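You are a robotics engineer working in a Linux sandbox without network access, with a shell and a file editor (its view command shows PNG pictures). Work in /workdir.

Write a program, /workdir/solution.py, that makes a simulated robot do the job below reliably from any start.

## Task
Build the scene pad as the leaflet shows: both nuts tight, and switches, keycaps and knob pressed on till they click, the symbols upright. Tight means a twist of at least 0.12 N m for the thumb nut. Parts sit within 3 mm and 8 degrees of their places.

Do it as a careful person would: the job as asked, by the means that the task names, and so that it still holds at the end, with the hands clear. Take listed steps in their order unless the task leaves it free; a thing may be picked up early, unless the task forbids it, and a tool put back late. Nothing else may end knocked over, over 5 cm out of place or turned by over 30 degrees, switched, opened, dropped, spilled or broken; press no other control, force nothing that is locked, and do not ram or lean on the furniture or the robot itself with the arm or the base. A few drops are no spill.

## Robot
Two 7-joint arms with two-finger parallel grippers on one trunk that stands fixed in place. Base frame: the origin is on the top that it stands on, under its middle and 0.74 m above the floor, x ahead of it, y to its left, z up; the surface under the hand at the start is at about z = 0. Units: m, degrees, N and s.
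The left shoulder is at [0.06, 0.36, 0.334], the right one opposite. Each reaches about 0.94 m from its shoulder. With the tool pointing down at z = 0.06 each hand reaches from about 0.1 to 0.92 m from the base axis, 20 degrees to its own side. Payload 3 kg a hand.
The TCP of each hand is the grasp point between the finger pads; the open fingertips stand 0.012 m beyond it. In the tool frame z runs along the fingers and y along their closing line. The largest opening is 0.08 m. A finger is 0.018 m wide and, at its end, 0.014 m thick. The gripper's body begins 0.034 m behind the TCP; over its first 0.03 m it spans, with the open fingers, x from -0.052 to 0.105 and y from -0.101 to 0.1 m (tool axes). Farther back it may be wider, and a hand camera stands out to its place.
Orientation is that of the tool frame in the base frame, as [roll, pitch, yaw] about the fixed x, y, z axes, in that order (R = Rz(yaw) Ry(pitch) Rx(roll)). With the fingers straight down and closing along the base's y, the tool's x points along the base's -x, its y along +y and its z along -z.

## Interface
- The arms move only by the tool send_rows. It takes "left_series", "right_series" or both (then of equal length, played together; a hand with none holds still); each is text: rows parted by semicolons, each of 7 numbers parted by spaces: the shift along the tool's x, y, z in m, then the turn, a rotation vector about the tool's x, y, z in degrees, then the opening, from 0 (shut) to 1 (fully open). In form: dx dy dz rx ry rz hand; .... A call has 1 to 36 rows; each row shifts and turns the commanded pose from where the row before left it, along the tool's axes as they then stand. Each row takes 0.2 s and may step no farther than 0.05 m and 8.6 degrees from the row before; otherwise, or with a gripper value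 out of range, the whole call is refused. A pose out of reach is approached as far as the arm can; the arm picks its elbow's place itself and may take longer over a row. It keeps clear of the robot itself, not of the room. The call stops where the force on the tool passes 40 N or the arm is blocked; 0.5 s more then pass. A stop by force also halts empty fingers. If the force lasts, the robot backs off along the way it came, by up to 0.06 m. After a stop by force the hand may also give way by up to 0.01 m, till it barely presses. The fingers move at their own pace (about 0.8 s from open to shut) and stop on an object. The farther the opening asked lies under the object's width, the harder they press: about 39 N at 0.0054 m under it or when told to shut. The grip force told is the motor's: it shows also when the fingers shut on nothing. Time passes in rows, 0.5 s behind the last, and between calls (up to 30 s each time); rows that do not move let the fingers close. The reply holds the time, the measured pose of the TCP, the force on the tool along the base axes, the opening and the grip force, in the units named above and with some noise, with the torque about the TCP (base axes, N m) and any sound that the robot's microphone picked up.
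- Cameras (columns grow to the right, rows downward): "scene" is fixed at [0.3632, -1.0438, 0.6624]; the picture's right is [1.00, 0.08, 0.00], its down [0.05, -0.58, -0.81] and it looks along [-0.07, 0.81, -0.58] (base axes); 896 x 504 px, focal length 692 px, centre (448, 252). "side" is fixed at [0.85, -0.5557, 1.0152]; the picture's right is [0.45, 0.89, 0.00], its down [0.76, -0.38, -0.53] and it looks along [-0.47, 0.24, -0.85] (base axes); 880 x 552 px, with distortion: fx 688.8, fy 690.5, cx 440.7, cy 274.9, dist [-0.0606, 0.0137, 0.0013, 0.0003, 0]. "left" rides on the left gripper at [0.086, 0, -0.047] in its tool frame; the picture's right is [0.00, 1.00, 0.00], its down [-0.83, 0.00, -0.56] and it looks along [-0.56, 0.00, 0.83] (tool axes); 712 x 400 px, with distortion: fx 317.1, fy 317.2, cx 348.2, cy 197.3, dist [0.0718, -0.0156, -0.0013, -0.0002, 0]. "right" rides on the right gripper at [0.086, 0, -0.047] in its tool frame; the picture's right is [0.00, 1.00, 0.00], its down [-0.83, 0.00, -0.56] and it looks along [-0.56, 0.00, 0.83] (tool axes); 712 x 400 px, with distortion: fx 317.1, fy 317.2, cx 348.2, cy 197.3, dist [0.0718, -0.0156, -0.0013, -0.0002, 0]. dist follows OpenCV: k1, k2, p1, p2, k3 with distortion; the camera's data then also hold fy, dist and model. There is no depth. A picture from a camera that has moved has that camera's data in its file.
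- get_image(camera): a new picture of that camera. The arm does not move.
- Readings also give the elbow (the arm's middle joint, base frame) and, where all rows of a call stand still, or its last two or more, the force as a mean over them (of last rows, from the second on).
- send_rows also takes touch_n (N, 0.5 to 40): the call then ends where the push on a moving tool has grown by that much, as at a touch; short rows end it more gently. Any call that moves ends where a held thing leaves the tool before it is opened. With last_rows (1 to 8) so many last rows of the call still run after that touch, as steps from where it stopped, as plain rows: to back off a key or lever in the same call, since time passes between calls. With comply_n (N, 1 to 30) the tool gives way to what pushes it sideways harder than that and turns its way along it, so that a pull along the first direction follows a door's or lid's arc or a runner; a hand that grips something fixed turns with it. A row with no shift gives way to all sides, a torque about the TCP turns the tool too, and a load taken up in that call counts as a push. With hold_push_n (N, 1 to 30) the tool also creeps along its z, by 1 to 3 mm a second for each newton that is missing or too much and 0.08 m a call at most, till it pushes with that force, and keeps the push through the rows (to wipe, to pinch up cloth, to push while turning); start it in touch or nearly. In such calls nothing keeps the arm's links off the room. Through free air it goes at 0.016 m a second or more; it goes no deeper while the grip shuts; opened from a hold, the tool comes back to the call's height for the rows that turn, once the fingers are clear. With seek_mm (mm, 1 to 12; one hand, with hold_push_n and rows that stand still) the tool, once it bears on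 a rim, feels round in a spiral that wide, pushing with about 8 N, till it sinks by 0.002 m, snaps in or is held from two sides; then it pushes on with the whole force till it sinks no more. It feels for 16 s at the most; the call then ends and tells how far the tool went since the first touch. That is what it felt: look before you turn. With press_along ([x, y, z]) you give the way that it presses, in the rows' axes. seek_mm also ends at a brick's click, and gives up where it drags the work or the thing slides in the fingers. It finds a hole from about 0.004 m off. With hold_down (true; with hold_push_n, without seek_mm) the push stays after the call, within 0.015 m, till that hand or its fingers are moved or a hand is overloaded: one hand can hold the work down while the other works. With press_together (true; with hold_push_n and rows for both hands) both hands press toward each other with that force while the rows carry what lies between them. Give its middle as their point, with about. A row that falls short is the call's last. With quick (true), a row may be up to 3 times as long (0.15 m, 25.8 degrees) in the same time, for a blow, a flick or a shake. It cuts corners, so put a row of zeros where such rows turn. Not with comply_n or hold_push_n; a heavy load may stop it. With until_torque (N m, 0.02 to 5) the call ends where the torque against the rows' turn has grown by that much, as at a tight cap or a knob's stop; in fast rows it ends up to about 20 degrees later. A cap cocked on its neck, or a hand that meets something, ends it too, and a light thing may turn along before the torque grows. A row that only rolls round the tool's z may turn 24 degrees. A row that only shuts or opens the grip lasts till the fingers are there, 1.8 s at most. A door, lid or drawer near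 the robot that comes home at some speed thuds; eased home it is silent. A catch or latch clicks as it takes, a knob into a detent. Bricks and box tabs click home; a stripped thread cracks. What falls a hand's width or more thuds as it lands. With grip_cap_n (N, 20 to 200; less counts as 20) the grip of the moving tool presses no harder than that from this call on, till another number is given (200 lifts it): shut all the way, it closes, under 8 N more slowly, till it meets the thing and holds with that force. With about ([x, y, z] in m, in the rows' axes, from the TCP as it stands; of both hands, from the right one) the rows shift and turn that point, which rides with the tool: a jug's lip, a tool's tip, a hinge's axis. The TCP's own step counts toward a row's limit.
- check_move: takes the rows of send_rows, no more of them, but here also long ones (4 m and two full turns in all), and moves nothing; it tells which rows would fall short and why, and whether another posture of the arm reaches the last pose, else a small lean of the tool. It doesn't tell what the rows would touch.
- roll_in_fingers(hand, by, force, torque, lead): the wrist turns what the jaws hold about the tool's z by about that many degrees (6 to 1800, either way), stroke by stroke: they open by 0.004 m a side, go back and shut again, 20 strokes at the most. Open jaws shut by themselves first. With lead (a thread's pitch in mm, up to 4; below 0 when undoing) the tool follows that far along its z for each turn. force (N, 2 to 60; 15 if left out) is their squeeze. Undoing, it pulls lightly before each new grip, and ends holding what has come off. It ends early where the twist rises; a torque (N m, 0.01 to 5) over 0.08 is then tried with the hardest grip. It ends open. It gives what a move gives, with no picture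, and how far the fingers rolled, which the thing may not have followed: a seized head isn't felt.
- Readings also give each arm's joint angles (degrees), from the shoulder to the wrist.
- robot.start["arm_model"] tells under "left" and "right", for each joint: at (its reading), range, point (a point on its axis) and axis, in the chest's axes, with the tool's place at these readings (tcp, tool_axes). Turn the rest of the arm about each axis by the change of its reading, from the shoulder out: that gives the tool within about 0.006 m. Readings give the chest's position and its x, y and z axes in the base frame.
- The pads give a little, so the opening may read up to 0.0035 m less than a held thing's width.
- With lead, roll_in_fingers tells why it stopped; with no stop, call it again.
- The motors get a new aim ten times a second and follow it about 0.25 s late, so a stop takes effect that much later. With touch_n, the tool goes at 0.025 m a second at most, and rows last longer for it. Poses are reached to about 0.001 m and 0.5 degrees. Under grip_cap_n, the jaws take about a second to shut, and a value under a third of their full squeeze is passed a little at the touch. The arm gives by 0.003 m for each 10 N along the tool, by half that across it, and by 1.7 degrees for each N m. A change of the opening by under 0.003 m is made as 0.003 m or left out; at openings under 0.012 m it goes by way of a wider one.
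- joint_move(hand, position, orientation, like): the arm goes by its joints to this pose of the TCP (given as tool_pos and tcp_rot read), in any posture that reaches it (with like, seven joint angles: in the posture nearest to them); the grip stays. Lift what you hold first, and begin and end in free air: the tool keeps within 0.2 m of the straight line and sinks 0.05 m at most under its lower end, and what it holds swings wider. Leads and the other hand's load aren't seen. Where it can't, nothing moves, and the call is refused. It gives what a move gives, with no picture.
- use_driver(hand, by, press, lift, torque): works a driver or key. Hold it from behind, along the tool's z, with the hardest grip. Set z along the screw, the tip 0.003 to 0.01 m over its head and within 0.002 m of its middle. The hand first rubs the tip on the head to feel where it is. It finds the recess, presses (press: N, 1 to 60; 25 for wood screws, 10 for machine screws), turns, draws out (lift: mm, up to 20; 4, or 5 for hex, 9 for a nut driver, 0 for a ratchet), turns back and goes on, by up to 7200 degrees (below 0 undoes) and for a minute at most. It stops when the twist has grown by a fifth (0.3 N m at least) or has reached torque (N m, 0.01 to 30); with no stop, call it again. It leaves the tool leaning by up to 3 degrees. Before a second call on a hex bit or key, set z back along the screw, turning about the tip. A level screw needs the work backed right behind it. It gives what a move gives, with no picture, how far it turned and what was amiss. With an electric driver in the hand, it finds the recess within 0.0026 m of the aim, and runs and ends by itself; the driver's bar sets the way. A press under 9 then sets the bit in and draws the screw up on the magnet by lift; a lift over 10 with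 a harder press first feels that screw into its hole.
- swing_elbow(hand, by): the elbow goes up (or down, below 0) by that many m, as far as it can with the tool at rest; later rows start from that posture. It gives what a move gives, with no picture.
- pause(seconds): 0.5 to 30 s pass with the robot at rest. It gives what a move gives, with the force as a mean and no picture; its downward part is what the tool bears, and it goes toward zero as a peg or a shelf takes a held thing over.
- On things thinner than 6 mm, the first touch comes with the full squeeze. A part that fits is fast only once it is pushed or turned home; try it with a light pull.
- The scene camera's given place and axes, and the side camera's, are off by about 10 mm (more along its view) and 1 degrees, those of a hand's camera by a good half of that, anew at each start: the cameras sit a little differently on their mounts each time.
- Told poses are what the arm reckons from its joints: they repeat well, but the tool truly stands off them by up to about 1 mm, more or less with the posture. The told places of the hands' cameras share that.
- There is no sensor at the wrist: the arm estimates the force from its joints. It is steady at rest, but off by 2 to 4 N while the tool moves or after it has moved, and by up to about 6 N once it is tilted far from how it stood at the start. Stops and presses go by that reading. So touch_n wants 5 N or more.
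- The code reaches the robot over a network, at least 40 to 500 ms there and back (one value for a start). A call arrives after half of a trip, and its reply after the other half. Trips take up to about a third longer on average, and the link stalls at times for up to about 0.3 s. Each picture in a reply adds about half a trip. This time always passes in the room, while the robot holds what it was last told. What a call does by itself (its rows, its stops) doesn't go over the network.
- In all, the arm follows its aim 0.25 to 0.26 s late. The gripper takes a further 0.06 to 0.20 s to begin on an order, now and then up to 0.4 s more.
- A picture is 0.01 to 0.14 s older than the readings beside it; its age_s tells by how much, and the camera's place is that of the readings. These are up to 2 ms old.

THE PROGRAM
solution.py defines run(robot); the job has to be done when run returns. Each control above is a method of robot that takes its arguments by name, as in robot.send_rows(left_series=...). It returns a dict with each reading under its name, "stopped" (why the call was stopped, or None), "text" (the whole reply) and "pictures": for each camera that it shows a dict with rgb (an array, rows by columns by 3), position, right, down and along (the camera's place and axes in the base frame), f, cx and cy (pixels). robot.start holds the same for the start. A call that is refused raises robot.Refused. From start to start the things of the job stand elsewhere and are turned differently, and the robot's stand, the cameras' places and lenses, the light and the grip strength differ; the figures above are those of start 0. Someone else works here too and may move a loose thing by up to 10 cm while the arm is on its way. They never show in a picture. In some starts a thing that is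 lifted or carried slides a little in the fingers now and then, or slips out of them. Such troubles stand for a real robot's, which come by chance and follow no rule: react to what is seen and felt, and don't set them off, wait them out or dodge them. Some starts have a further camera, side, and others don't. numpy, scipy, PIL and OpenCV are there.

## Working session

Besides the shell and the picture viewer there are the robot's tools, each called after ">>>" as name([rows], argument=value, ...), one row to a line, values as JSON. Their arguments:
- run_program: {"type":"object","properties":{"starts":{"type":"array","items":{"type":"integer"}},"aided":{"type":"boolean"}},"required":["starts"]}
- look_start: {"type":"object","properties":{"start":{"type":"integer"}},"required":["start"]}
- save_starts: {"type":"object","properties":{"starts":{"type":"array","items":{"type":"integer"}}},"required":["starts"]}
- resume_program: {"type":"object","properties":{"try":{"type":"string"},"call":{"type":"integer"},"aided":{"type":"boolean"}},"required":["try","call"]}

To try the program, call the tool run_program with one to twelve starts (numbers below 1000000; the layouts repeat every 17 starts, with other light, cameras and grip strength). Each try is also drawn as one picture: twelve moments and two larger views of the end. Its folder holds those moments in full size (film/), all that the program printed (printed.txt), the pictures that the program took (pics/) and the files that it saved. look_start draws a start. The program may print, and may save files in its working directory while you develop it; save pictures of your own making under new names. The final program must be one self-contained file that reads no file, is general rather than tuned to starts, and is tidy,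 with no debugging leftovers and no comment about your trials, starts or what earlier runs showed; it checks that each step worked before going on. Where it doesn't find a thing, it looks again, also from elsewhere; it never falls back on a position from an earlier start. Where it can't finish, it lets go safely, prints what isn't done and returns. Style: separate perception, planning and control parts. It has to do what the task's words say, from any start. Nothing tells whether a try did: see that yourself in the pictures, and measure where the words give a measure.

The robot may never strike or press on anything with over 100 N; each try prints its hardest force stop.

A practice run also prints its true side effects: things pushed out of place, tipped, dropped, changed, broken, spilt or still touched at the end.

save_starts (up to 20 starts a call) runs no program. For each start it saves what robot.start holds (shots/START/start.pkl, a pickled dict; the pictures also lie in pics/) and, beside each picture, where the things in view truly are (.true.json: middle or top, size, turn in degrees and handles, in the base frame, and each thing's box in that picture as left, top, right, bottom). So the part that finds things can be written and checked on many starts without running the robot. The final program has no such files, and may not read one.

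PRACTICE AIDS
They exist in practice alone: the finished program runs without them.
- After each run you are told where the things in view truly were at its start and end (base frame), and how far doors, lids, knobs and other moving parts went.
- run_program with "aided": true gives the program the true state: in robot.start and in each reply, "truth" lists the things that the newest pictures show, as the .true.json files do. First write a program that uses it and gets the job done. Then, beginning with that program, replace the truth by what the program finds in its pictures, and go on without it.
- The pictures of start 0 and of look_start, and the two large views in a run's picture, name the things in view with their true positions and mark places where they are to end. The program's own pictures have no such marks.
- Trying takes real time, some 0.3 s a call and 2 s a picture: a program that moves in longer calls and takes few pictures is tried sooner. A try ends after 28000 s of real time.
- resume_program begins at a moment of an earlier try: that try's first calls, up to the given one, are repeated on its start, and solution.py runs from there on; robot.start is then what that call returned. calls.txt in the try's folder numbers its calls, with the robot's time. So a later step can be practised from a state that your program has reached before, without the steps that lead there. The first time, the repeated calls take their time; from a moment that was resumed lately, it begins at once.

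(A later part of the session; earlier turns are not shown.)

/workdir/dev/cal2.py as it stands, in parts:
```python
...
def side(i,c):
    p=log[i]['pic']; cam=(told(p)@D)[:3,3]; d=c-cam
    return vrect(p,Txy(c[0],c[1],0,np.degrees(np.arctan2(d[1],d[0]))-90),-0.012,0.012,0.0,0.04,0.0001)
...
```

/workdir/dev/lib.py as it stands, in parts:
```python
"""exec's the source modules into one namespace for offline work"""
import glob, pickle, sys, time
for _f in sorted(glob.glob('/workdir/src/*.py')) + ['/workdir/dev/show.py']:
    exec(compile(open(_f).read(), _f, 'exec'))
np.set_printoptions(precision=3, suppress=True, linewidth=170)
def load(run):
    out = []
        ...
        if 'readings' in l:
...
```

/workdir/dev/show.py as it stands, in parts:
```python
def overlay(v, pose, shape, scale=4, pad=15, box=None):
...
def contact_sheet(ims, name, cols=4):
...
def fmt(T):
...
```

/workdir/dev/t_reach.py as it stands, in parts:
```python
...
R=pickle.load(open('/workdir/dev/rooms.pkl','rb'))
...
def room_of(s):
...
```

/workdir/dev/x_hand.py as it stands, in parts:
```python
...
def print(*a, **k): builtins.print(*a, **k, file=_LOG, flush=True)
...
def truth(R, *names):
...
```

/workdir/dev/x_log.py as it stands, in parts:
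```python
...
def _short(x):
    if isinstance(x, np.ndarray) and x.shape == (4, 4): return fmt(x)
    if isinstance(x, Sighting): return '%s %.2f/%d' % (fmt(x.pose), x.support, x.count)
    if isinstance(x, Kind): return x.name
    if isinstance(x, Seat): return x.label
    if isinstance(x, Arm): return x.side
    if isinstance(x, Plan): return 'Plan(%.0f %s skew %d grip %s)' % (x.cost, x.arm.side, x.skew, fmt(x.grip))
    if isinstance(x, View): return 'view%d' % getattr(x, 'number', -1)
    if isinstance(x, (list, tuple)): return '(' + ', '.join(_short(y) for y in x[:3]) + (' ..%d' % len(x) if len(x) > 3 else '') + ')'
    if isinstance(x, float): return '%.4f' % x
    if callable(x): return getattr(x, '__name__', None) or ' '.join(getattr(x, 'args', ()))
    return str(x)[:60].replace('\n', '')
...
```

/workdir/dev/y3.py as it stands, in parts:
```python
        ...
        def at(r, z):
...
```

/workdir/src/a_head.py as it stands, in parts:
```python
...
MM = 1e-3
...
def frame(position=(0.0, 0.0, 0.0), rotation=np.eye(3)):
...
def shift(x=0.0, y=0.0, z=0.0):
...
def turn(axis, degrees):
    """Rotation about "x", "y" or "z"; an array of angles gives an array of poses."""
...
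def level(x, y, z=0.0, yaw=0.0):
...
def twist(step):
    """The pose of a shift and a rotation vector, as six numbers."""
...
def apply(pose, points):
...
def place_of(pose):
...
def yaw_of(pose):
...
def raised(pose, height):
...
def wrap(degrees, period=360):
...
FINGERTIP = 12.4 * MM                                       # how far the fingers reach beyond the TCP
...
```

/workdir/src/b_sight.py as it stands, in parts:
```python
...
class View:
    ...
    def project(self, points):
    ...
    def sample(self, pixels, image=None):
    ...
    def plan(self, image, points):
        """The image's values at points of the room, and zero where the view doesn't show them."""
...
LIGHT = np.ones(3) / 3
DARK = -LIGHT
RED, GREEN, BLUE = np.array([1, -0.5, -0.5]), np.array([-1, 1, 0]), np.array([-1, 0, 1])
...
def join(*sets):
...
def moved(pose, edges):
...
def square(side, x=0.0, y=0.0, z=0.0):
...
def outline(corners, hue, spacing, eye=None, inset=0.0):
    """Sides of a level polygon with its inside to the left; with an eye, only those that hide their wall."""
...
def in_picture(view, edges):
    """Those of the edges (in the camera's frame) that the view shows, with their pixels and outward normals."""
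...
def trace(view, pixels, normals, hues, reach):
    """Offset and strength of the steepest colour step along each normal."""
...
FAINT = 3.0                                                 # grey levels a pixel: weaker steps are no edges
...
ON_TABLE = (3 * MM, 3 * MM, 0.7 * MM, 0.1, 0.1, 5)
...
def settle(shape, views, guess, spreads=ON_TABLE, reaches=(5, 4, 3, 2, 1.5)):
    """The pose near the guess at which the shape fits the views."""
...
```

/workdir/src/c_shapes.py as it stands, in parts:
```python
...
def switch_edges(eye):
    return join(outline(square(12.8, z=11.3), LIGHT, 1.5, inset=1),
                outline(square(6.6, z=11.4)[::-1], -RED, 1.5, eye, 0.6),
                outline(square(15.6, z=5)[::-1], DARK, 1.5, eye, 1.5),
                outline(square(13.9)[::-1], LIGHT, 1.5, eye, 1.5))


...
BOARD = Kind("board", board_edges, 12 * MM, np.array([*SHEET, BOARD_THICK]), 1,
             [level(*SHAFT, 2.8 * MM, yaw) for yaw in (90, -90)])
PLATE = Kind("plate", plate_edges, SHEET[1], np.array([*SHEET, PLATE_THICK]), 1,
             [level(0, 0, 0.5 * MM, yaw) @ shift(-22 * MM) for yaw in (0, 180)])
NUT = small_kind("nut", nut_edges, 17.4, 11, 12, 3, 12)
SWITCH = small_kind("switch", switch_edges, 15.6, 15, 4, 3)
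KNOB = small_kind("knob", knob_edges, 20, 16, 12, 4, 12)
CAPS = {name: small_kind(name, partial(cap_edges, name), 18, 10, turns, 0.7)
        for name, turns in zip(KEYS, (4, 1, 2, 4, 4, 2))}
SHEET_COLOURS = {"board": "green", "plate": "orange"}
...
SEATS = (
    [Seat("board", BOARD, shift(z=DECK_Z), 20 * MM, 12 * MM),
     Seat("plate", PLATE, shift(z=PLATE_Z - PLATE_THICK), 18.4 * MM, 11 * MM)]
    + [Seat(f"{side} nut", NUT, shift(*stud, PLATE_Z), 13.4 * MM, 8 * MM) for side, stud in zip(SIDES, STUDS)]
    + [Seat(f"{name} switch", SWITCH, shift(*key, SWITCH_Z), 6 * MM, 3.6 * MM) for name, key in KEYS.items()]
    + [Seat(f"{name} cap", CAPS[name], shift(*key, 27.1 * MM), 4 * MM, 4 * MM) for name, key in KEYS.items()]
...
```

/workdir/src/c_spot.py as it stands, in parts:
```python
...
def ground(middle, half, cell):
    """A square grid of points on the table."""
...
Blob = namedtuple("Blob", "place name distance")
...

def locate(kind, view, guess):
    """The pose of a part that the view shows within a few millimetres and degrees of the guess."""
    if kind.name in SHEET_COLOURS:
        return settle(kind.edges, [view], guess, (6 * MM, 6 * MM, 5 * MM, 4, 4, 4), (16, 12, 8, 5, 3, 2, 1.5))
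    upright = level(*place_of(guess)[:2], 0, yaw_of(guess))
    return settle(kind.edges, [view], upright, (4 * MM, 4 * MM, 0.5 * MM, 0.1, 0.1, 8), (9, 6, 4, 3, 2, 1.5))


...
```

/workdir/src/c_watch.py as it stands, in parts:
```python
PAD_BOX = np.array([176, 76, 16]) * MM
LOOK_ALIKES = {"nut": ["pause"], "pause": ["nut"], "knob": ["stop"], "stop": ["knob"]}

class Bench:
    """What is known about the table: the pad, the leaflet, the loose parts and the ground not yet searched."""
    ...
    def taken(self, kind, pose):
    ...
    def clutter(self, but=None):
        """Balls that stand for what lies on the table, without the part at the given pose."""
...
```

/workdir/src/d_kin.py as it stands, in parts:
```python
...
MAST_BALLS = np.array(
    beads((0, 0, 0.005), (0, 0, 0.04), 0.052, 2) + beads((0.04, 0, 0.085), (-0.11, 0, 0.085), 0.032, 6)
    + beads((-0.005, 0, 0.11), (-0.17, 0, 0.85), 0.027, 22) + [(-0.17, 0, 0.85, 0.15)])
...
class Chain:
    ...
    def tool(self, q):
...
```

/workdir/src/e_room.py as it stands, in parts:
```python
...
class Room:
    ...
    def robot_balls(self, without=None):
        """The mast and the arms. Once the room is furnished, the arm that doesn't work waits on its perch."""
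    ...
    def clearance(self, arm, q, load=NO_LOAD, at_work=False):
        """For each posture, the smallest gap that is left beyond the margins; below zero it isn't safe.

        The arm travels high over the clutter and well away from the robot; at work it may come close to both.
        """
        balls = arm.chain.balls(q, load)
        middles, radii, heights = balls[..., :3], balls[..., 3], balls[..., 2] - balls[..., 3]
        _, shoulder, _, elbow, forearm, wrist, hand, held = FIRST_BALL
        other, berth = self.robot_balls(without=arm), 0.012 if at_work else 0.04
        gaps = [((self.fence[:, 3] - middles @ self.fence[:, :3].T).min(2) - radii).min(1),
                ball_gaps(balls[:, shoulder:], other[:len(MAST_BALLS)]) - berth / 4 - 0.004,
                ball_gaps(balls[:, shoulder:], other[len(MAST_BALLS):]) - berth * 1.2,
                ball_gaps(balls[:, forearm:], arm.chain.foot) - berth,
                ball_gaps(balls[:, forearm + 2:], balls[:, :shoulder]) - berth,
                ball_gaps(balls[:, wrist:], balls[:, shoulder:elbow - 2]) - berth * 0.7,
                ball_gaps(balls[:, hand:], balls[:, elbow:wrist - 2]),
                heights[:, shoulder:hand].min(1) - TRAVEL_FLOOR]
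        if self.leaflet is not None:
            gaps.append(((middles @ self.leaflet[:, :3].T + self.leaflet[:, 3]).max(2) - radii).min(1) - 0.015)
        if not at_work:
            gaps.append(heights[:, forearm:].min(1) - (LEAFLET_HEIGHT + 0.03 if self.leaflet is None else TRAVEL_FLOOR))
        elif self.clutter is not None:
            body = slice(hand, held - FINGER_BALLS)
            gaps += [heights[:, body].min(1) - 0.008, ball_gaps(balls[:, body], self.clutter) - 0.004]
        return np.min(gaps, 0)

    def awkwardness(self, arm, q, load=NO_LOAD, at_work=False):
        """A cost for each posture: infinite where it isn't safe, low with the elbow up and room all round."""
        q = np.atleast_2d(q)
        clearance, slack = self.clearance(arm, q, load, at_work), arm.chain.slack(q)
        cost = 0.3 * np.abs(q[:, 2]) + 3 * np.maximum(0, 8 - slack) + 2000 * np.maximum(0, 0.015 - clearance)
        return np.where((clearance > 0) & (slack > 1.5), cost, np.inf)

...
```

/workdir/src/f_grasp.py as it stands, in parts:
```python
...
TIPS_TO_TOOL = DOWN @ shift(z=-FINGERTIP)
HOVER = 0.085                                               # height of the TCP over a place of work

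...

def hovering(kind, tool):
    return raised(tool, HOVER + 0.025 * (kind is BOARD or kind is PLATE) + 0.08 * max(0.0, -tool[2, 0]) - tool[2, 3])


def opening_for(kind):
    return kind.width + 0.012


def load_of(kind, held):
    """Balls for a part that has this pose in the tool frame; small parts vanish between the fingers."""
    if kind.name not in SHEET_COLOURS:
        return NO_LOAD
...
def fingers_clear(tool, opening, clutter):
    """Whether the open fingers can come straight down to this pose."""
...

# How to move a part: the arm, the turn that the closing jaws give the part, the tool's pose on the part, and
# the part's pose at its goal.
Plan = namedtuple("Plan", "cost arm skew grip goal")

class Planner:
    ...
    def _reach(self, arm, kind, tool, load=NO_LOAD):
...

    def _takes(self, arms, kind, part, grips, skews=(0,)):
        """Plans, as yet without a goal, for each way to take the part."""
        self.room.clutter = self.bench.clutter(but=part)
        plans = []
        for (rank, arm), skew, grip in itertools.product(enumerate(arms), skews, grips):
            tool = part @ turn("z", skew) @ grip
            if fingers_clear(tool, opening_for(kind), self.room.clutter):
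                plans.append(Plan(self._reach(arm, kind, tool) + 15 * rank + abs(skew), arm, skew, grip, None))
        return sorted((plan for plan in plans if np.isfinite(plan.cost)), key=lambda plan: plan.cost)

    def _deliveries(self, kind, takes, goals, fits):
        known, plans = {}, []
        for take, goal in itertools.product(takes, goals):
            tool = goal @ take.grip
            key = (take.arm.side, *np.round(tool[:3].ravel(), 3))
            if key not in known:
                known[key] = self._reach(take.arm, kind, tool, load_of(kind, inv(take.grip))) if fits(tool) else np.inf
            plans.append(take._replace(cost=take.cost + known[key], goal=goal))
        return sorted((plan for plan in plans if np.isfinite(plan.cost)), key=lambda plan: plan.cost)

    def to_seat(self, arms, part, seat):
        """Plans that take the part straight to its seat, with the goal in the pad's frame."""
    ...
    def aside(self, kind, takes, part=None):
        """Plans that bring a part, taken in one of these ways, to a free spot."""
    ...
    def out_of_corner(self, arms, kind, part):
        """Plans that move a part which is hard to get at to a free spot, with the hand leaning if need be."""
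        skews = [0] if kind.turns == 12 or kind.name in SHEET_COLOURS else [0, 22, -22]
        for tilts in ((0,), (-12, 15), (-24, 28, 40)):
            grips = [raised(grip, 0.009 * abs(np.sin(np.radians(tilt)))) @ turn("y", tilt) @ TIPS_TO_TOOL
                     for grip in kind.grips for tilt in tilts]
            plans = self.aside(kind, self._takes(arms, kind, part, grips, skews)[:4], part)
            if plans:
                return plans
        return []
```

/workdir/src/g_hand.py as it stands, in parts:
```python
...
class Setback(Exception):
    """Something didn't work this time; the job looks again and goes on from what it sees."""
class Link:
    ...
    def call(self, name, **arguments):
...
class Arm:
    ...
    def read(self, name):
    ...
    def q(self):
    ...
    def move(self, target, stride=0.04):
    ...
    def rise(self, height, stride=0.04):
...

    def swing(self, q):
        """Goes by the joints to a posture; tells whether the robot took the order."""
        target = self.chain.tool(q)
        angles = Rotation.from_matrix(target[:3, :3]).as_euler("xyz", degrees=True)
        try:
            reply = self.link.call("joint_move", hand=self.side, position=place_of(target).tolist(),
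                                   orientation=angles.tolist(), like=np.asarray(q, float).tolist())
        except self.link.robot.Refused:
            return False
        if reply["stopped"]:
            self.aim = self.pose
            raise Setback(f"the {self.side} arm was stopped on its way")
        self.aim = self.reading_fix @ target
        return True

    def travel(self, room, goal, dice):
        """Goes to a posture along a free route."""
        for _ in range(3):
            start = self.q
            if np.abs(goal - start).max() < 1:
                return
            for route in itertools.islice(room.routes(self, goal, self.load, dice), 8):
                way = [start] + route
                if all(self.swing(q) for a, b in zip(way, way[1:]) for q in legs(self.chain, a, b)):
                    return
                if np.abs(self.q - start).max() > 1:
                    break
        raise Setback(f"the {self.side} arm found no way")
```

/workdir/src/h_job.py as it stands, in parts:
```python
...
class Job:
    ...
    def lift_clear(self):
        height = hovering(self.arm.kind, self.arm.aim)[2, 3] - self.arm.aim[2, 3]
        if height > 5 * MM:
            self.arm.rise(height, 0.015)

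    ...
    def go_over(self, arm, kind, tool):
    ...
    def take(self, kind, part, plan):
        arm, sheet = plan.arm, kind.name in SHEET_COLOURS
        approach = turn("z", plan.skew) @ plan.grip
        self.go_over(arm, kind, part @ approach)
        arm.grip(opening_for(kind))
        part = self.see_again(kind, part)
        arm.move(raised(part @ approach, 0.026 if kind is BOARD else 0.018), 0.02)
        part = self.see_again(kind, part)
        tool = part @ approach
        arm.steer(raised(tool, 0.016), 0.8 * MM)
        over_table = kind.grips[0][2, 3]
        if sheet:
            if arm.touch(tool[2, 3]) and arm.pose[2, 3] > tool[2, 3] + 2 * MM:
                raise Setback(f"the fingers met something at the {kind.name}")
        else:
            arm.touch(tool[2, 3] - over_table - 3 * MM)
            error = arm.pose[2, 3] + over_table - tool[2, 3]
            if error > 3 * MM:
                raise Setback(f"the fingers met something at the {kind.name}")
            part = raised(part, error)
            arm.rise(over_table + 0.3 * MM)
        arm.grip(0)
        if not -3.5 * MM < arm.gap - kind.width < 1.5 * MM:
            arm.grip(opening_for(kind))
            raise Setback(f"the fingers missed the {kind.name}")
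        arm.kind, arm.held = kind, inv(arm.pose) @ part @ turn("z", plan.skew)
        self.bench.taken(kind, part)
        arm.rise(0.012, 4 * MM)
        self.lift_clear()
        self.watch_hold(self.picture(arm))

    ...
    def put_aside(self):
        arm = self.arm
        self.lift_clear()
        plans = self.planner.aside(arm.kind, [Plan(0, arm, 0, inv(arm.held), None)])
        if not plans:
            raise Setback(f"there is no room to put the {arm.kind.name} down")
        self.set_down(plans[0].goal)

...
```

View /workdir/tmp/a.png

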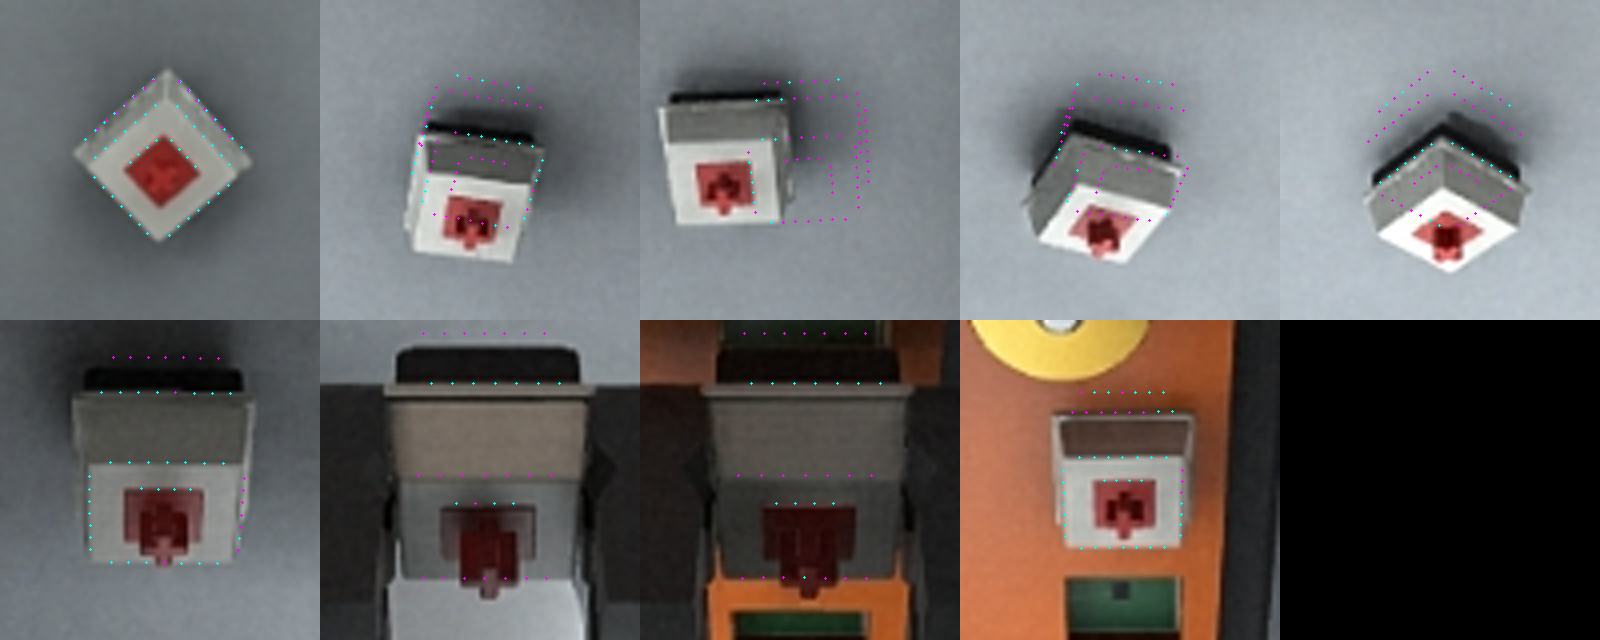

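```bash
cd /workdir; python - <<'E'
p='src/c_spot.py'; s=open(p).read()
a=s.index('def locate(')
s=s[:a]+'''def sweep(shape, view, guess, reach, yaws):
    """Poses within the level reach of the guess at which the shape lies best on edges: one for each yaw, best first."""
    offsets = ground((0, 0), reach, MM).reshape(-1, 3)
    middle = place_of(guess) + [0, 0, 8 * MM]
    slides = (view.project(middle + offsets) - view.project(middle))[:, None]
    smooth = cv2.GaussianBlur(view.rgb, (0, 0), 0.8)
    found = []
    for yaw in yaws:
        pose = guess @ turn("z", yaw)
        edges = shape(place_of(inv(pose) @ view.camera))
        shown, pixels, normals = in_picture(view, moved(inv(view.camera) @ pose, edges))
        if shown.any():
            steps = np.subtract(*(view.sample(pixels + slides + way * normals, smooth) for way in (-1.5, 1.5)))
            scores = np.tanh((steps * edges.hue[shown]).sum(-1) / 25).mean(1)
            found.append((scores.max(), frame(offsets[scores.argmax()]) @ pose))
    return [pose for _, pose in sorted(found, key=lambda item: -item[0])] or [guess]


def locate(kind, view, guess, reach=5 * MM, yaws=(-8, 0, 8)):
    """The pose of a part that the view shows within a few millimetres and degrees of the guess."""
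    if kind.name in SHEET_COLOURS:
        return settle(kind.edges, [view], guess, (6 * MM, 6 * MM, 5 * MM, 4, 4, 4), (16, 12, 8, 5, 3, 2, 1.5))
    starts = sweep(kind.edges, view, level(*place_of(guess)[:2], 0, yaw_of(guess)), reach, yaws)[:3]
    return max((settle(kind.edges, [view], start, ON_TABLE, (3, 2, 1.5)) for start in starts),
               key=lambda sighting: sighting.support)


def discover(kind, view, rough):
    """The pose of a part whose place is roughly known, but not how it is turned."""
    if kind.name not in SHEET_COLOURS:
        return locate(kind, view, rough, 15 * MM, np.arange(0, 360 / kind.turns, 10))
    sightings = [locate(kind, view, rough @ turn("z", yaw)) for yaw in (0, 180)]
    return locate(kind, view, max(sightings, key=lambda sighting: sighting.support).pose)
'''
open(p,'w').write(s)
E
cat > dev/t_fit.py <<'E'
exec(open('/workdir/dev/lib.py').read())
def refit(make, theta, items, steps=0.1, rounds=4, spreads=(1*MM,1*MM,0.5*MM,0.1,0.1,2)):
    """items: [view, pose, spreads]; joint least squares by alternation with pose elimination"""
    theta=np.array(theta,float)
    for reach in (3,2.5,2,1.5,1.5)[:rounds+1]:
        A=np.zeros((len(theta),)*2); b=np.zeros(len(theta)); sup=[]
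        for it in items:
            v,pose=it[:2]; sp=np.array(it[2] if len(it)>2 else spreads)
            s=settle(partial(make,theta),[v],pose,sp,(reach,reach)); sup.append(s.support); T=inv(v.camera)@s.pose; eye=place_of(inv(T))
            e=make(theta,eye); shown,px,n=in_picture(v,moved(T,e)); off,st=trace(v,px,n,e.hue[shown],reach); ok=st>FAINT
            J=[]
            for k in range(len(theta)):
                e2=make(theta+1e-4*np.eye(len(theta))[k],eye)
                J.append(((v.pixels(apply(T,e2.at[shown]))-px)*n).sum(1)/1e-4 if len(e2.at)==len(e.at) else 0*off)
            P=[((v.pixels(apply(T@twist(1e-4*sp*np.eye(6)[k]),e.at[shown]))-px)*n).sum(1)/1e-4 for k in range(6)]
            w=np.sqrt(4/(1+(off/(0.3*reach))**2))*ok
            J=np.array(J).T*w[:,None]; P=np.array(P).T*w[:,None]; r=off*w
            K=np.eye(len(r))-P@np.linalg.solve(P.T@P+np.eye(6),P.T)
            A+=J.T@K@J; b+=J.T@K@r; it[3:]=[s] if len(it)>2 else []
            if len(it)==2: it+= [sp,s]
        theta+=np.linalg.solve(A+np.eye(len(theta))*4,b)
        print(theta.round(2),'support %.2f'%np.mean(sup),np.round(sup,2))
    print('sd',np.sqrt(np.diag(np.linalg.inv(A+np.eye(len(theta))*0.01))).round(2))
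    return theta
def show_items(shape,items,name='/workdir/tmp/a.png',cols=6,scale=3):
    ims=[]
    for it in items:
        v,pose=it[0],it[-1].pose
        c=v.project(place_of(pose)+[0,0,0.008]).astype(int); r=44
        ims.append(overlay(v,pose,shape,scale,box=(max(c[0]-r,0),max(c[1]-r,0),c[0]+r,min(c[1]+r,400))))
    contact_sheet(ims,name,cols)
E
cat > tmp/v.py <<'E'
exec(open('/workdir/dev/t_fit.py').read())
V=load('026_start0'); F=pickle.load(open('/workdir/runs/026_start0/fits.pkl','rb'))
items=[]
for f in F:
    if f['shape']=='switch_edges' and f['who'] in('discover','locate'):
        v=V[f['views'][0]]; t=time.time(); s=discover(SWITCH,v,level(*f['guess'][:2,3])); print(f['views'],fmt(s.pose),round(s.support,2),s.count,round(time.time()-t,2),end=' ; ')
        items.append([v,s.pose])
def make(t,eye):
    return join(outline(square(t[0], z=t[1]), LIGHT, 1.5, inset=1),
                outline(square(t[2], z=t[3])[::-1], -RED, 1.5, eye, 0.6),
                outline(square(15.6, z=5+t[4])[::-1], DARK, 1.5, eye, 1.5),
                outline(square(t[5],z=t[6])[::-1], LIGHT, 1.5, eye, 1.5))
th=refit(make,[12.8,11.3,6.6,11.4,0,13.4,1.0],items)
show_items(partial(make,th),items[:18])
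E
python tmp/v.py
```

```text
[55] [222.03 -283.01 -0.55 | 0.00 -0.00 42.39] 0.79 66 0.07 ; [56] [221.73 -283.20 -0.39 | -0.00 -0.01 43.53] 0.79 47 0.06 ; [57] [222.76 -282.91 0.78 | 0.00 -0.01 42.54] 0.68 47 0.05 ; [62] [316.95 -330.34 -0.25 | 0.01 -0.00 35.06] 0.77 66 0.06 ; [63] [463.48 -314.31 0.11 | 0.01 0.00 48.50] 0.8 66 0.05 ; [67] [256.35 -417.49 -0.30 | -0.00 0.00 21.18] 0.8 66 0.05 ; [72] [394.20 -421.68 -0.05 | 0.00 0.00 47.45] 0.79 66 0.06 ; [76] [316.42 -330.26 -0.29 | 0.00 -0.01 35.62] 0.79 66 0.06 ; [77] [316.64 -330.47 -0.25 | 0.01 -0.00 35.67] 0.72 47 0.06 ; [78] [316.01 -330.01 0.71 | 0.01 -0.00 34.84] 0.66 47 0.06 ; [84] [463.59 -314.30 0.06 | 0.01 -0.01 48.30] 0.77 66 0.06 ; [88] [462.86 -312.56 -0.27 | 0.01 -0.00 49.01] 0.76 66 0.06 ; [89] [462.81 -312.63 -0.36 | 0.01 -0.00 48.93] 0.71 66 0.06 ; [12.78 11.28  6.73 11.51 -0.09 13.39  1.01] support 0.85 [0.74 0.85 0.83 0.88 0.89 0.86 0.97 0.89 0.87 0.77 0.83 0.85 0.82]
[12.77 11.28  6.76 11.53 -0.11 13.4   1.01] support 0.85 [0.76 0.85 0.85 0.88 0.89 0.86 0.97 0.88 0.87 0.79 0.83 0.85 0.82]
[12.74 11.27  6.75 11.52 -0.12 13.46  1.04] support 0.86 [0.76 0.94 0.85 0.88 0.89 0.86 0.97 0.88 0.87 0.79 0.85 0.85 0.82]
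[12.72 11.27  6.74 11.52 -0.12 13.49  1.07] support 0.86 [0.79 0.94 0.85 0.89 0.89 0.86 0.98 0.88 0.87 0.77 0.83 0.85 0.83]
[12.71 11.26  6.73 11.52 -0.12 13.53  1.09] support 0.86 [0.79 0.94 0.85 0.89 0.88 0.86 0.98 0.88 0.87 0.77 0.83 0.83 0.82]
sd [0.05 0.31 0.12 0.33 0.36 0.22 0.39]
```

View /workdir/tmp/a.png

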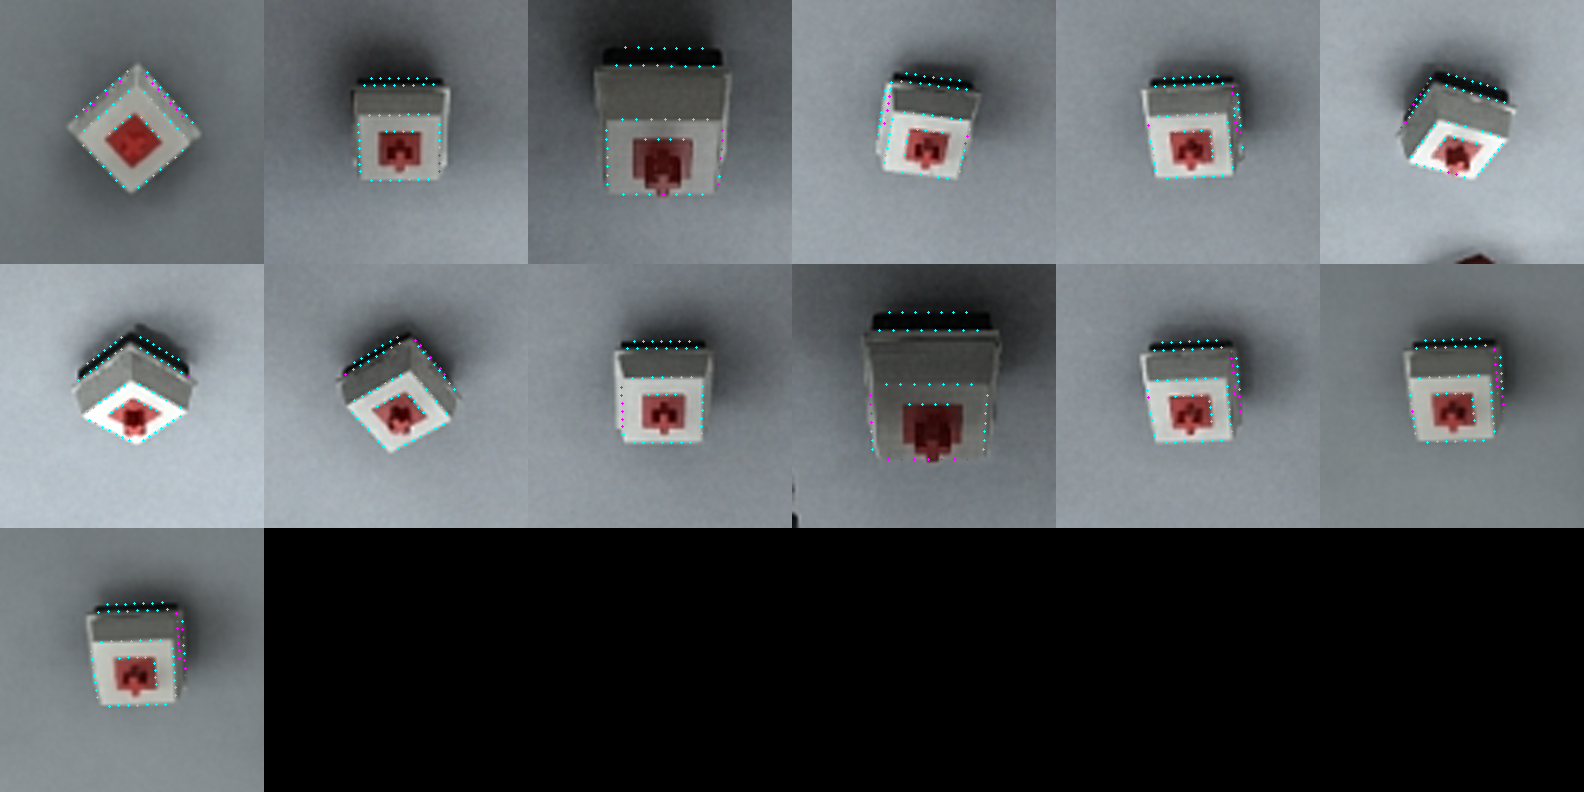

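```bash
cd /workdir; grep -A3 "CHECK" runs/026_start9/log.txt | grep "touch_n" | head -2 | cut -c1-500; python - <<'E'
def sub(p,*pairs):
    s=open(p).read()
    for a,b in zip(pairs[::2],pairs[1::2]):
        assert s.count(a)==1,(p,a,s.count(a)); s=s.replace(a,b)
    open(p,'w').write(s)
open('/workdir/dev/ed.py','w').write('''def sub(p,*pairs):
    p='/workdir/src/'+p; s=open(p).read()
    for a,b in zip(pairs[::2],pairs[1::2]):
        assert s.count(a)==1,(p,a,s.count(a)); s=s.replace(a,b)
    open(p,'w').write(s)
def between(p,a,b,new):
    p='/workdir/src/'+p; s=open(p).read(); assert s.count(a)==1,(p,a,s.count(a)); i=s.index(a); j=s.index(b,i+1) if b else len(s)
    open(p,'w').write(s[:i]+new+s[j:])
''')
E
python - <<'E'
exec(open('/workdir/dev/ed.py').read())
sub('c_shapes.py','square(12.8, z=11.3)','square(12.7, z=11.3)','square(6.6, z=11.4)','square(6.7, z=11.5)','square(15.6, z=5)','square(15.6, z=4.9)','square(13.9)[::-1]','square(13.6, z=1.1)[::-1]')
sub('c_watch.py','"stop": ["knob"]}','"stop": ["knob"], "switch": ["record"],\n               "record": ["switch"]}')
sub('e_room.py','berth = self.robot_balls(without=arm), 0.012 if at_work else 0.04','berth = self.robot_balls(without=arm), 0.035 if at_work else 0.041',
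 '- berth / 4 - 0.004,','- (0.0 if at_work else 0.012),',
 '''other[len(MAST_BALLS):]) - berth * 1.2,''','''other[len(MAST_BALLS):]) - berth,''',
 '''        cost = 0.3 * np.abs(q[:, 2]) + 3 * np.maximum(0, 8 - slack) + 2000 * np.maximum(0, 0.015 - clearance)
''','''        cost = (0.3 * np.abs(q[:, 2]) + 0.4 * np.maximum(0, np.abs(q[:, 4]) - 45) + 3 * np.maximum(0, 8 - slack)
                + 2000 * np.maximum(0, 0.012 - clearance))
''','low with the elbow up and room all round','low with the elbow up, the wrist straight and room all round')
sub('e_room.py','''"""A cost for each posture: infinite where it isn't safe, low with the elbow up, the wrist straight and room all round."""''','''"""A cost for each posture: infinite if it isn't safe, low with the elbow up, a straight wrist and room."""''')
between('f_grasp.py','def hovering(','def opening_for','''def hovering(kind, tool):
    """The pose, back along the fingers, at which the hand travels to and from a place of work."""
    height = HOVER + 0.025 * (kind is BOARD or kind is PLATE) + 0.08 * max(0.0, -tool[2, 0])
    return tool @ shift(z=(height - tool[2, 3]) / min(tool[2, 2], -0.5))


def lowest_tip(tool):
    return apply(tool, [(x, 0, FINGERTIP) for x in (-0.009, 0.009)])[:, 2].min()


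''')
sub('f_grasp.py','''# How to move a part: the arm, the turn that the closing jaws give the part, the tool's pose on the part, and
# the part's pose at its goal.
Plan = namedtuple("Plan", "cost arm skew grip goal")''','''def leaning_grips(kind, tilts, short):
    """Grips with the hand leaning back and the fingers that far short of the part's middle."""
    if kind.name in SHEET_COLOURS:
        return [raised(grip, 0.009 * abs(np.sin(np.radians(tilt)))) @ turn("y", tilt) @ TIPS_TO_TOOL
                for grip in kind.grips for tilt in tilts if not short]
    skews = (0, 15) if kind.turns == 12 else (0, -12, 12) if short else (0, -22, 22)
    tools = [grip @ turn("z", skew) @ shift(np.sign(tilt) * short) @ turn("y", tilt) @ TIPS_TO_TOOL
             for skew in skews for grip in kind.grips for tilt in tilts]
    return [raised(tool, 0.7 * MM - lowest_tip(tool)) for tool in tools]


# How to move a part: the arm, the tool's pose on the part, and the part's pose at its goal.
Plan = namedtuple("Plan", "cost arm grip goal")''')
between('f_grasp.py','    def _takes(','    def _deliveries','''    def _takes(self, arms, kind, part, grips):
        """Plans, as yet without a goal, for each way to take the part."""
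        self.room.clutter = self.bench.clutter(but=part)
        plans = []
        for (rank, arm), grip in itertools.product(enumerate(arms), grips):
            skew = 0 if kind.turns == 12 else abs(wrap(yaw_of(grip), 90))
            if fingers_clear(part @ grip, opening_for(kind), self.room.clutter):
                plans.append(Plan(self._reach(arm, kind, part @ grip) + 12 * rank + skew, arm, grip, None))
        return sorted((plan for plan in plans if np.isfinite(plan.cost)), key=lambda plan: plan.cost)

''')
between('f_grasp.py','        skews = [0] if kind.turns == 12 or',None,'''        plans = []
        for tilts, short in (((0,), 0), ((-12, 15), 0), ((-25, 28, 40), 0), ((-26,), 5 * MM), ((-27,), 9 * MM)):
            takes = self._takes(arms, kind, part, leaning_grips(kind, tilts, short))
            plans += self.aside(kind, takes[:4], part)
            if any(plan.cost < EASY for plan in plans):
                break
        return sorted(plans, key=lambda plan: plan.cost)
''')
sub('f_grasp.py','HOVER = 0.085 ','EASY = 75                                                   # a plan that costs less needs no alternative\nHOVER = 0.085 ')
sub('h_job.py','''        height = hovering(self.arm.kind, self.arm.aim)[2, 3] - self.arm.aim[2, 3]
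        if height > 5 * MM:
            self.arm.rise(height, 0.015)''','''        clear = hovering(self.arm.kind, self.arm.aim)
        if clear[2, 3] > self.arm.aim[2, 3] + 5 * MM:
            self.arm.move(clear, 0.015)''',
 '''        approach = turn("z", plan.skew) @ plan.grip
        self.go_over(arm, kind, part @ approach)''','''        self.go_over(arm, kind, part @ plan.grip)''',
 'raised(part @ approach, 0.026','raised(part @ plan.grip, 0.026','tool = part @ approach','tool = part @ plan.grip',
 'over_table = kind.grips[0][2, 3]','over_table = lowest_tip(plan.grip)',
 '-3.5 * MM < arm.gap - kind.width < 1.5 * MM','-5 * MM < arm.gap - kind.width < 0.4 * kind.size[0]',
 ' @ part @ turn("z", plan.skew)',' @ part','Plan(0, arm, 0, inv','Plan(0, arm, inv')
between('g_hand.py','    def swing(self, q):','    def travel','''    def swing(self, q):
        """Goes by the joints to a posture, in shorter legs if need be; tells whether the robot took the orders."""
        target, start = self.chain.tool(q), self.q
        angles = Rotation.from_matrix(target[:3, :3]).as_euler("xyz", degrees=True)
        try:
            reply = self.link.call("joint_move", hand=self.side, position=place_of(target).tolist(),
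                                   orientation=angles.tolist(), like=np.asarray(q, float).tolist())
        except self.link.robot.Refused:
            return np.abs(q - start).max() > 40 and self.swing((start + q) / 2) and self.swing(q)
        if reply["stopped"]:
            self.aim = self.pose
            raise Setback(f"the {self.side} arm was stopped on its way")
        self.aim = self.reading_fix @ target
        return True

''')
E
sed -i "s/'Plan(%.0f %s skew %d grip %s)' % (x.cost, x.arm.side, x.skew, fmt(x.grip))/'Plan(%.0f %s %s)' % (x.cost, x.arm.side[0], fmt(x.grip))/" dev/x_log.py
cat > dev/t_plan.py <<'E'
exec(open('/workdir/dev/t_reach.py').read().split("if __name__=='__main__':\n  for")[0])
def kind_of(name):
    w=name.split()
    return {'thumb':NUT,'key':SWITCH,'volume':KNOB}.get(w[0]) or CAPS.get(w[0])
for s in map(int,sys.argv[1:]):
    room,arms,B=room_of(s); L=R[{3:2,7:2,5:4,14:2,16:0}.get(s,s)][0]
    bench=Bench(L,B); pl=Planner(room,bench); bench.sheets={}
    T=[t for t in truth(s) if t['size'][0]<0.03]
    bench.blobs=[Blob(np.array([*t['centre'][:2],0]),kind_of(t['name']).name,0.2) for t in T]
    out=[]; t0=time.time(); side={'left':0,'right':0}
    order={k.kind.name:i for i,k in reversed(list(enumerate(SEATS)))}
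    for t in sorted(T,key=lambda t:(order[kind_of(t['name']).name],norm(np.array(t['centre'][:2])-B[:2,3]))):
        k=kind_of(t['name']); P=level(*t['centre'][:2],0,t['yaw']); seat=SEATS[order[k.name]]
        plans=pl.to_seat(arms,P,seat)
        if not plans or plans[0].cost>EASY:
            p2=pl.out_of_corner(arms,k,P)
            g=p2[0].grip if p2 else None
            out.append('%s(%d,%d) %s->%s'%(k.name,*P[:2,3]*1e3,'%.0f'%plans[0].cost if plans else '-', '%.0f %s t%.0f k%.0f o%.0f'%(p2[0].cost,p2[0].arm.side[0],np.degrees(np.arcsin(g[2,0])),wrap(yaw_of(g),90),1e3*norm((g@shift(z=FINGERTIP))[:2,3])) if p2 else 'NONE'))
        else: side[plans[0].arm.side]+=1
        bench.taken(k,P)
    print(s,len(T),side,'; '.join(out),'%.0fs'%(time.time()-t0),flush=True)
E
(python dev/t_plan.py 0 1 2 3 4 5 6 7 8 > tmp/p1.txt 2>&1 & python dev/t_plan.py 9 10 11 12 13 14 15 16 > tmp/p2.txt 2>&1; wait); cat tmp/p1.txt tmp/p2.txt
```

```text
   #11 23.7 l 24 rows {'touch_n': 8} [160.7, -239.0, 42.6] [179.9, 0.0, 50.1] q [79, 36, 2, 113, -2, 30, -48]  F [0.0, 0.4, 1.5] gap 27.0 left hand out of reach, approached as far as the arm can: row 10 (row 10: the arm would meet the robot's body; short by 0.005 m and 0.0 degrees)
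   #18 35.7 l 24 rows {'touch_n': 8} [145.3, -257.3, 41.3] [-179.7, 24.9, 49.9] q [77, 37, 6, 115, 54, 19, -99]  F [0.2, 0.3, 1.7] gap 27.0 left hand out of reach, approached as far as the arm can: row 16 (row 16: the arm would meet the robot's body; short by 0.005 m and 0.0 degrees)
0 14 {'left': 8, 'right': 1} switch(258,-416) 151->49 l t15 k0 o0; switch(395,-420) 85->41 r t-0 k0 o0; record(217,-465) 174->46 r t28 k0 o0; play(550,-365) 83->38 r t-0 k0 o0; plus(347,-402) 150->27 l t-12 k-0 o0 4s
1 13 {'left': 1, 'right': 10} minus(198,303) -->77 r t-12 k22 o0; knob(63,52) -->57 r t40 k45 o0 8s
2 14 {'left': 10, 'right': 0} switch(204,-198) -->NONE; record(153,-262) -->72 l t-25 k-22 o0; play(324,-429) 115->32 l t-12 k0 o0; plus(225,-484) 154->49 r t28 k-0 o0 6s
3 14 {'left': 8, 'right': 0} nut(247,-239) -->NONE; nut(75,-45) -->43 l t-25 k-45 o0; switch(312,-197) -->NONE; switch(317,-126) -->NONE; switch(185,-381) -->78 l t-25 k-22 o0; record(245,-475) 114->60 r t-25 k-0 o0 6s
4 14 {'left': 3, 'right': 0} nut(193,-426) -->44 r t40 k-45 o0; nut(431,-505) 88->56 r t-0 k-15 o0; switch(347,-313) -->49 l t-0 k22 o0; switch(292,-412) 161->35 l t15 k0 o0; switch(320,-452) 158->49 r t15 k-0 o0; switch(427,-449) 101->57 r t-0 k-0 o0; switch(122,-575) 166->53 r t28 k-0 o0; record(239,-386) -->36 l t15 k-0 o0; play(377,-475) 108->58 r t-0 k-0 o0; stop(369,-382) 122->73 r t-0 k-0 o0; minus(293,-530) 158->53 r t15 k0 o0 8s
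5 14 {'left': 7, 'right': 0} nut(180,123) 86->51 r t-0 k30 o0; switch(199,-380) -->102 l t-25 k-22 o0; switch(352,-444) 131->47 r t15 k0 o0; play(108,-483) -->NONE; pause(243,-407) 196->49 l t-12 k0 o0; stop(245,-512) 167->58 r t15 k0 o0; plus(443,-495) 105->56 r t-0 k-0 o0 6s
6 14 {'left': 2, 'right': 0} nut(347,-540) 90->37 r t15 k30 o0; switch(203,-414) -->63 l t28 k-22 o0; switch(376,-432) 103->41 r t15 k-0 o0; switch(306,-518) 142->47 r t15 k0 o0; switch(94,-468) -->NONE; switch(402,-535) 95->70 r t-0 k0 o0; switch(456,-507) 94->69 r t-0 k0 o0; record(240,-543) 154->50 r t15 k-0 o0; play(158,-588) 165->56 r t15 k0 o0; pause(331,-408) 164->29 l t15 k-0 o0; plus(186,-295) -->NONE; minus(272,-418) 169->57 l t15 k22 o0 9s
7 14 {'left': 8, 'right': 2} switch(282,-398) 111->27 l t15 k0 o0; play(197,-214) -->25 l t-0 k0 o0; pause(128,-251) -->73 l t-25 k-22 o0; minus(452,-176) -->54 l t-12 k-22 o0 4s
8 14 {'left': 0, 'right': 10} switch(72,78) -->42 r t15 k0 o0; switch(117,13) -->46 l t-12 k0 o0; play(-31,104) 102->84 l t-0 k0 o0; pause(129,-65) -->38 l t-0 k0 o0 6s
9 12 {'left': 10, 'right': 0} switch(57,-205) -->57 l t-12 k22 o0; switch(131,-264) -->72 l t-26 k12 o5 3s
10 14 {'left': 10, 'right': 0} switch(48,73) -->67 r t-12 k0 o0; switch(400,72) -->47 l t-0 k-22 o0; switch(131,-271) -->NONE; pause(238,-371) -->45 l t-12 k-0 o0 4s
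11 14 {'left': 8, 'right': 0} nut(258,-460) 149->49 r t40 k30 o0; switch(373,-375) 102->54 r t-0 k0 o0; switch(544,-282) 84->36 r t-0 k-0 o0; switch(458,-472) 85->37 r t-0 k-0 o0; record(409,-477) 87->39 r t-0 k0 o0; pause(491,-408) 75->37 r t-0 k-0 o0 4s
12 14 {'left': 10, 'right': 0} nut(204,-306) -->31 l t-12 k30 o0; switch(65,52) -->56 r t-26 k-0 o5; switch(38,-199) -->62 l t-12 k0 o0; play(321,-41) -->26 l t-0 k0 o0 6s
13 14 {'left': 6, 'right': 0} nut(229,-507) 149->38 r t40 k-15 o0; switch(238,-378) -->104 r t28 k-22 o0; switch(295,-446) 155->51 r t15 k-0 o0; switch(185,-475) -->83 r t40 k-22 o0; switch(319,-557) 111->73 r t-0 k-0 o0; switch(111,-593) 160->56 r t15 k0 o0; stop(435,-190) -->45 l t-0 k22 o0; plus(345,-445) 149->42 r t15 k0 o0 9s
14 14 {'left': 9, 'right': 1} switch(75,-211) -->50 l t-12 k0 o0; stop(114,-255) -->NONE; plus(354,-468) 103->58 r t-0 k0 o0; knob(261,-461) 166->72 r t15 k15 o0 4s
15 14 {'left': 2, 'right': 9} nut(60,235) -->NONE; play(20,111) -->72 r t28 k-22 o0; minus(97,7) -->56 r t-25 k0 o0 6s
16 14 {'left': 5, 'right': 0} nut(94,-215) -->28 l t-12 k30 o0; switch(346,-264) -->NONE; switch(151,-220) -->46 l t-0 k-22 o0; switch(230,-383) -->49 l t-12 k0 o0; record(144,-265) -->63 l t-25 k-22 o0; play(368,-471) 100->54 r t-0 k0 o0; stop(203,-349) -->45 l t-12 k-0 o0; plus(217,-571) 166->47 r t15 k0 o0; knob(417,-532) 86->39 r t-0 k-15 o0 5s
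```

```bash
cd /workdir; cat > tmp/v.py <<'E'
exec(open('/workdir/dev/t_plan.py').read().split('for s in map')[0])
for s,xy in ((2,(204,-198)),(5,(108,-483)),(6,(94,-468)),(6,(186,-295)),(10,(131,-271)),(14,(114,-255)),(15,(60,235))):
    room,arms,B=room_of(s); L=R[{3:2,7:2,5:4,14:2,16:0}.get(s,s)][0]
    bench=Bench(L,B); pl=Planner(room,bench); bench.sheets={}
    t=min(truth(s),key=lambda t:norm(np.array(t['centre'][:2])*1e3-xy)); k=kind_of(t['name']); P=level(*t['centre'][:2],0,t['yaw'])
    out=[]
    for tilts, short in (((0,), 0), ((-12, 15), 0), ((-25, 28, 40), 0), ((-26,), 5 * MM), ((-27,), 9 * MM)):
        T=pl._takes(arms,k,P,leaning_grips(k,tilts,short)); out.append('%d:%s'%(len(T),'%.0f%s'%(T[0].cost,T[0].arm.side[0]) if T else ''))
    near=[(o['name'].split()[0],np.round((np.array(o['centre'][:2])-P[:2,3])*1e3).astype(int).tolist()) for o in truth(s) if 0<norm(np.array(o['centre'][:2])-P[:2,3])<0.14]
    print(s,xy,t['yaw'],out,'pad frame',(inv(B)@P)[:2,3].round(3),near)
E
python tmp/v.py
```

```text
2 (204, -198) -80.0 ['12:14l', '7:16l', '0:', '0:', '0:'] pad frame [ 0.036 -0.074] [('thumb', [-52, 17]), ('key', [6, -63]), ('key', [-9, 36]), ('record', [-51, -64]), ('pause', [-103, 81])]
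5 (108, -483) -44.0 ['0:', '0:', '0:', '0:', '0:'] pad frame [ 0.222 -0.172] [('key', [91, 103])]
6 (94, -468) 42.0 ['0:', '0:', '0:', '0:', '0:'] pad frame [ 0.227 -0.186] [('key', [109, 54]), ('play', [64, -120])]
6 (186, -295) 105.0 ['0:', '0:', '0:', '0:', '0:'] pad frame [ 0.054 -0.094] [('key', [17, -119])]
10 (131, -271) -152.0 ['0:', '0:', '0:', '0:', '0:'] pad frame [ 0.254 -0.088] [('key', [-60, 102]), ('record', [80, 73]), ('plus', [48, 123]), ('minus', [38, 55])]
14 (114, -255) 84.0 ['0:', '0:', '0:', '0:', '0:'] pad frame [ 0.093 -0.164] [('key', [-39, 44]), ('minus', [-6, 87])]
15 (60, 235) 98.0 ['0:', '0:', '0:', '0:', '0:'] pad frame [ 0.137 -0.203] [('thumb', [69, -84]), ('key', [22, -135]), ('play', [-40, -124])]
```

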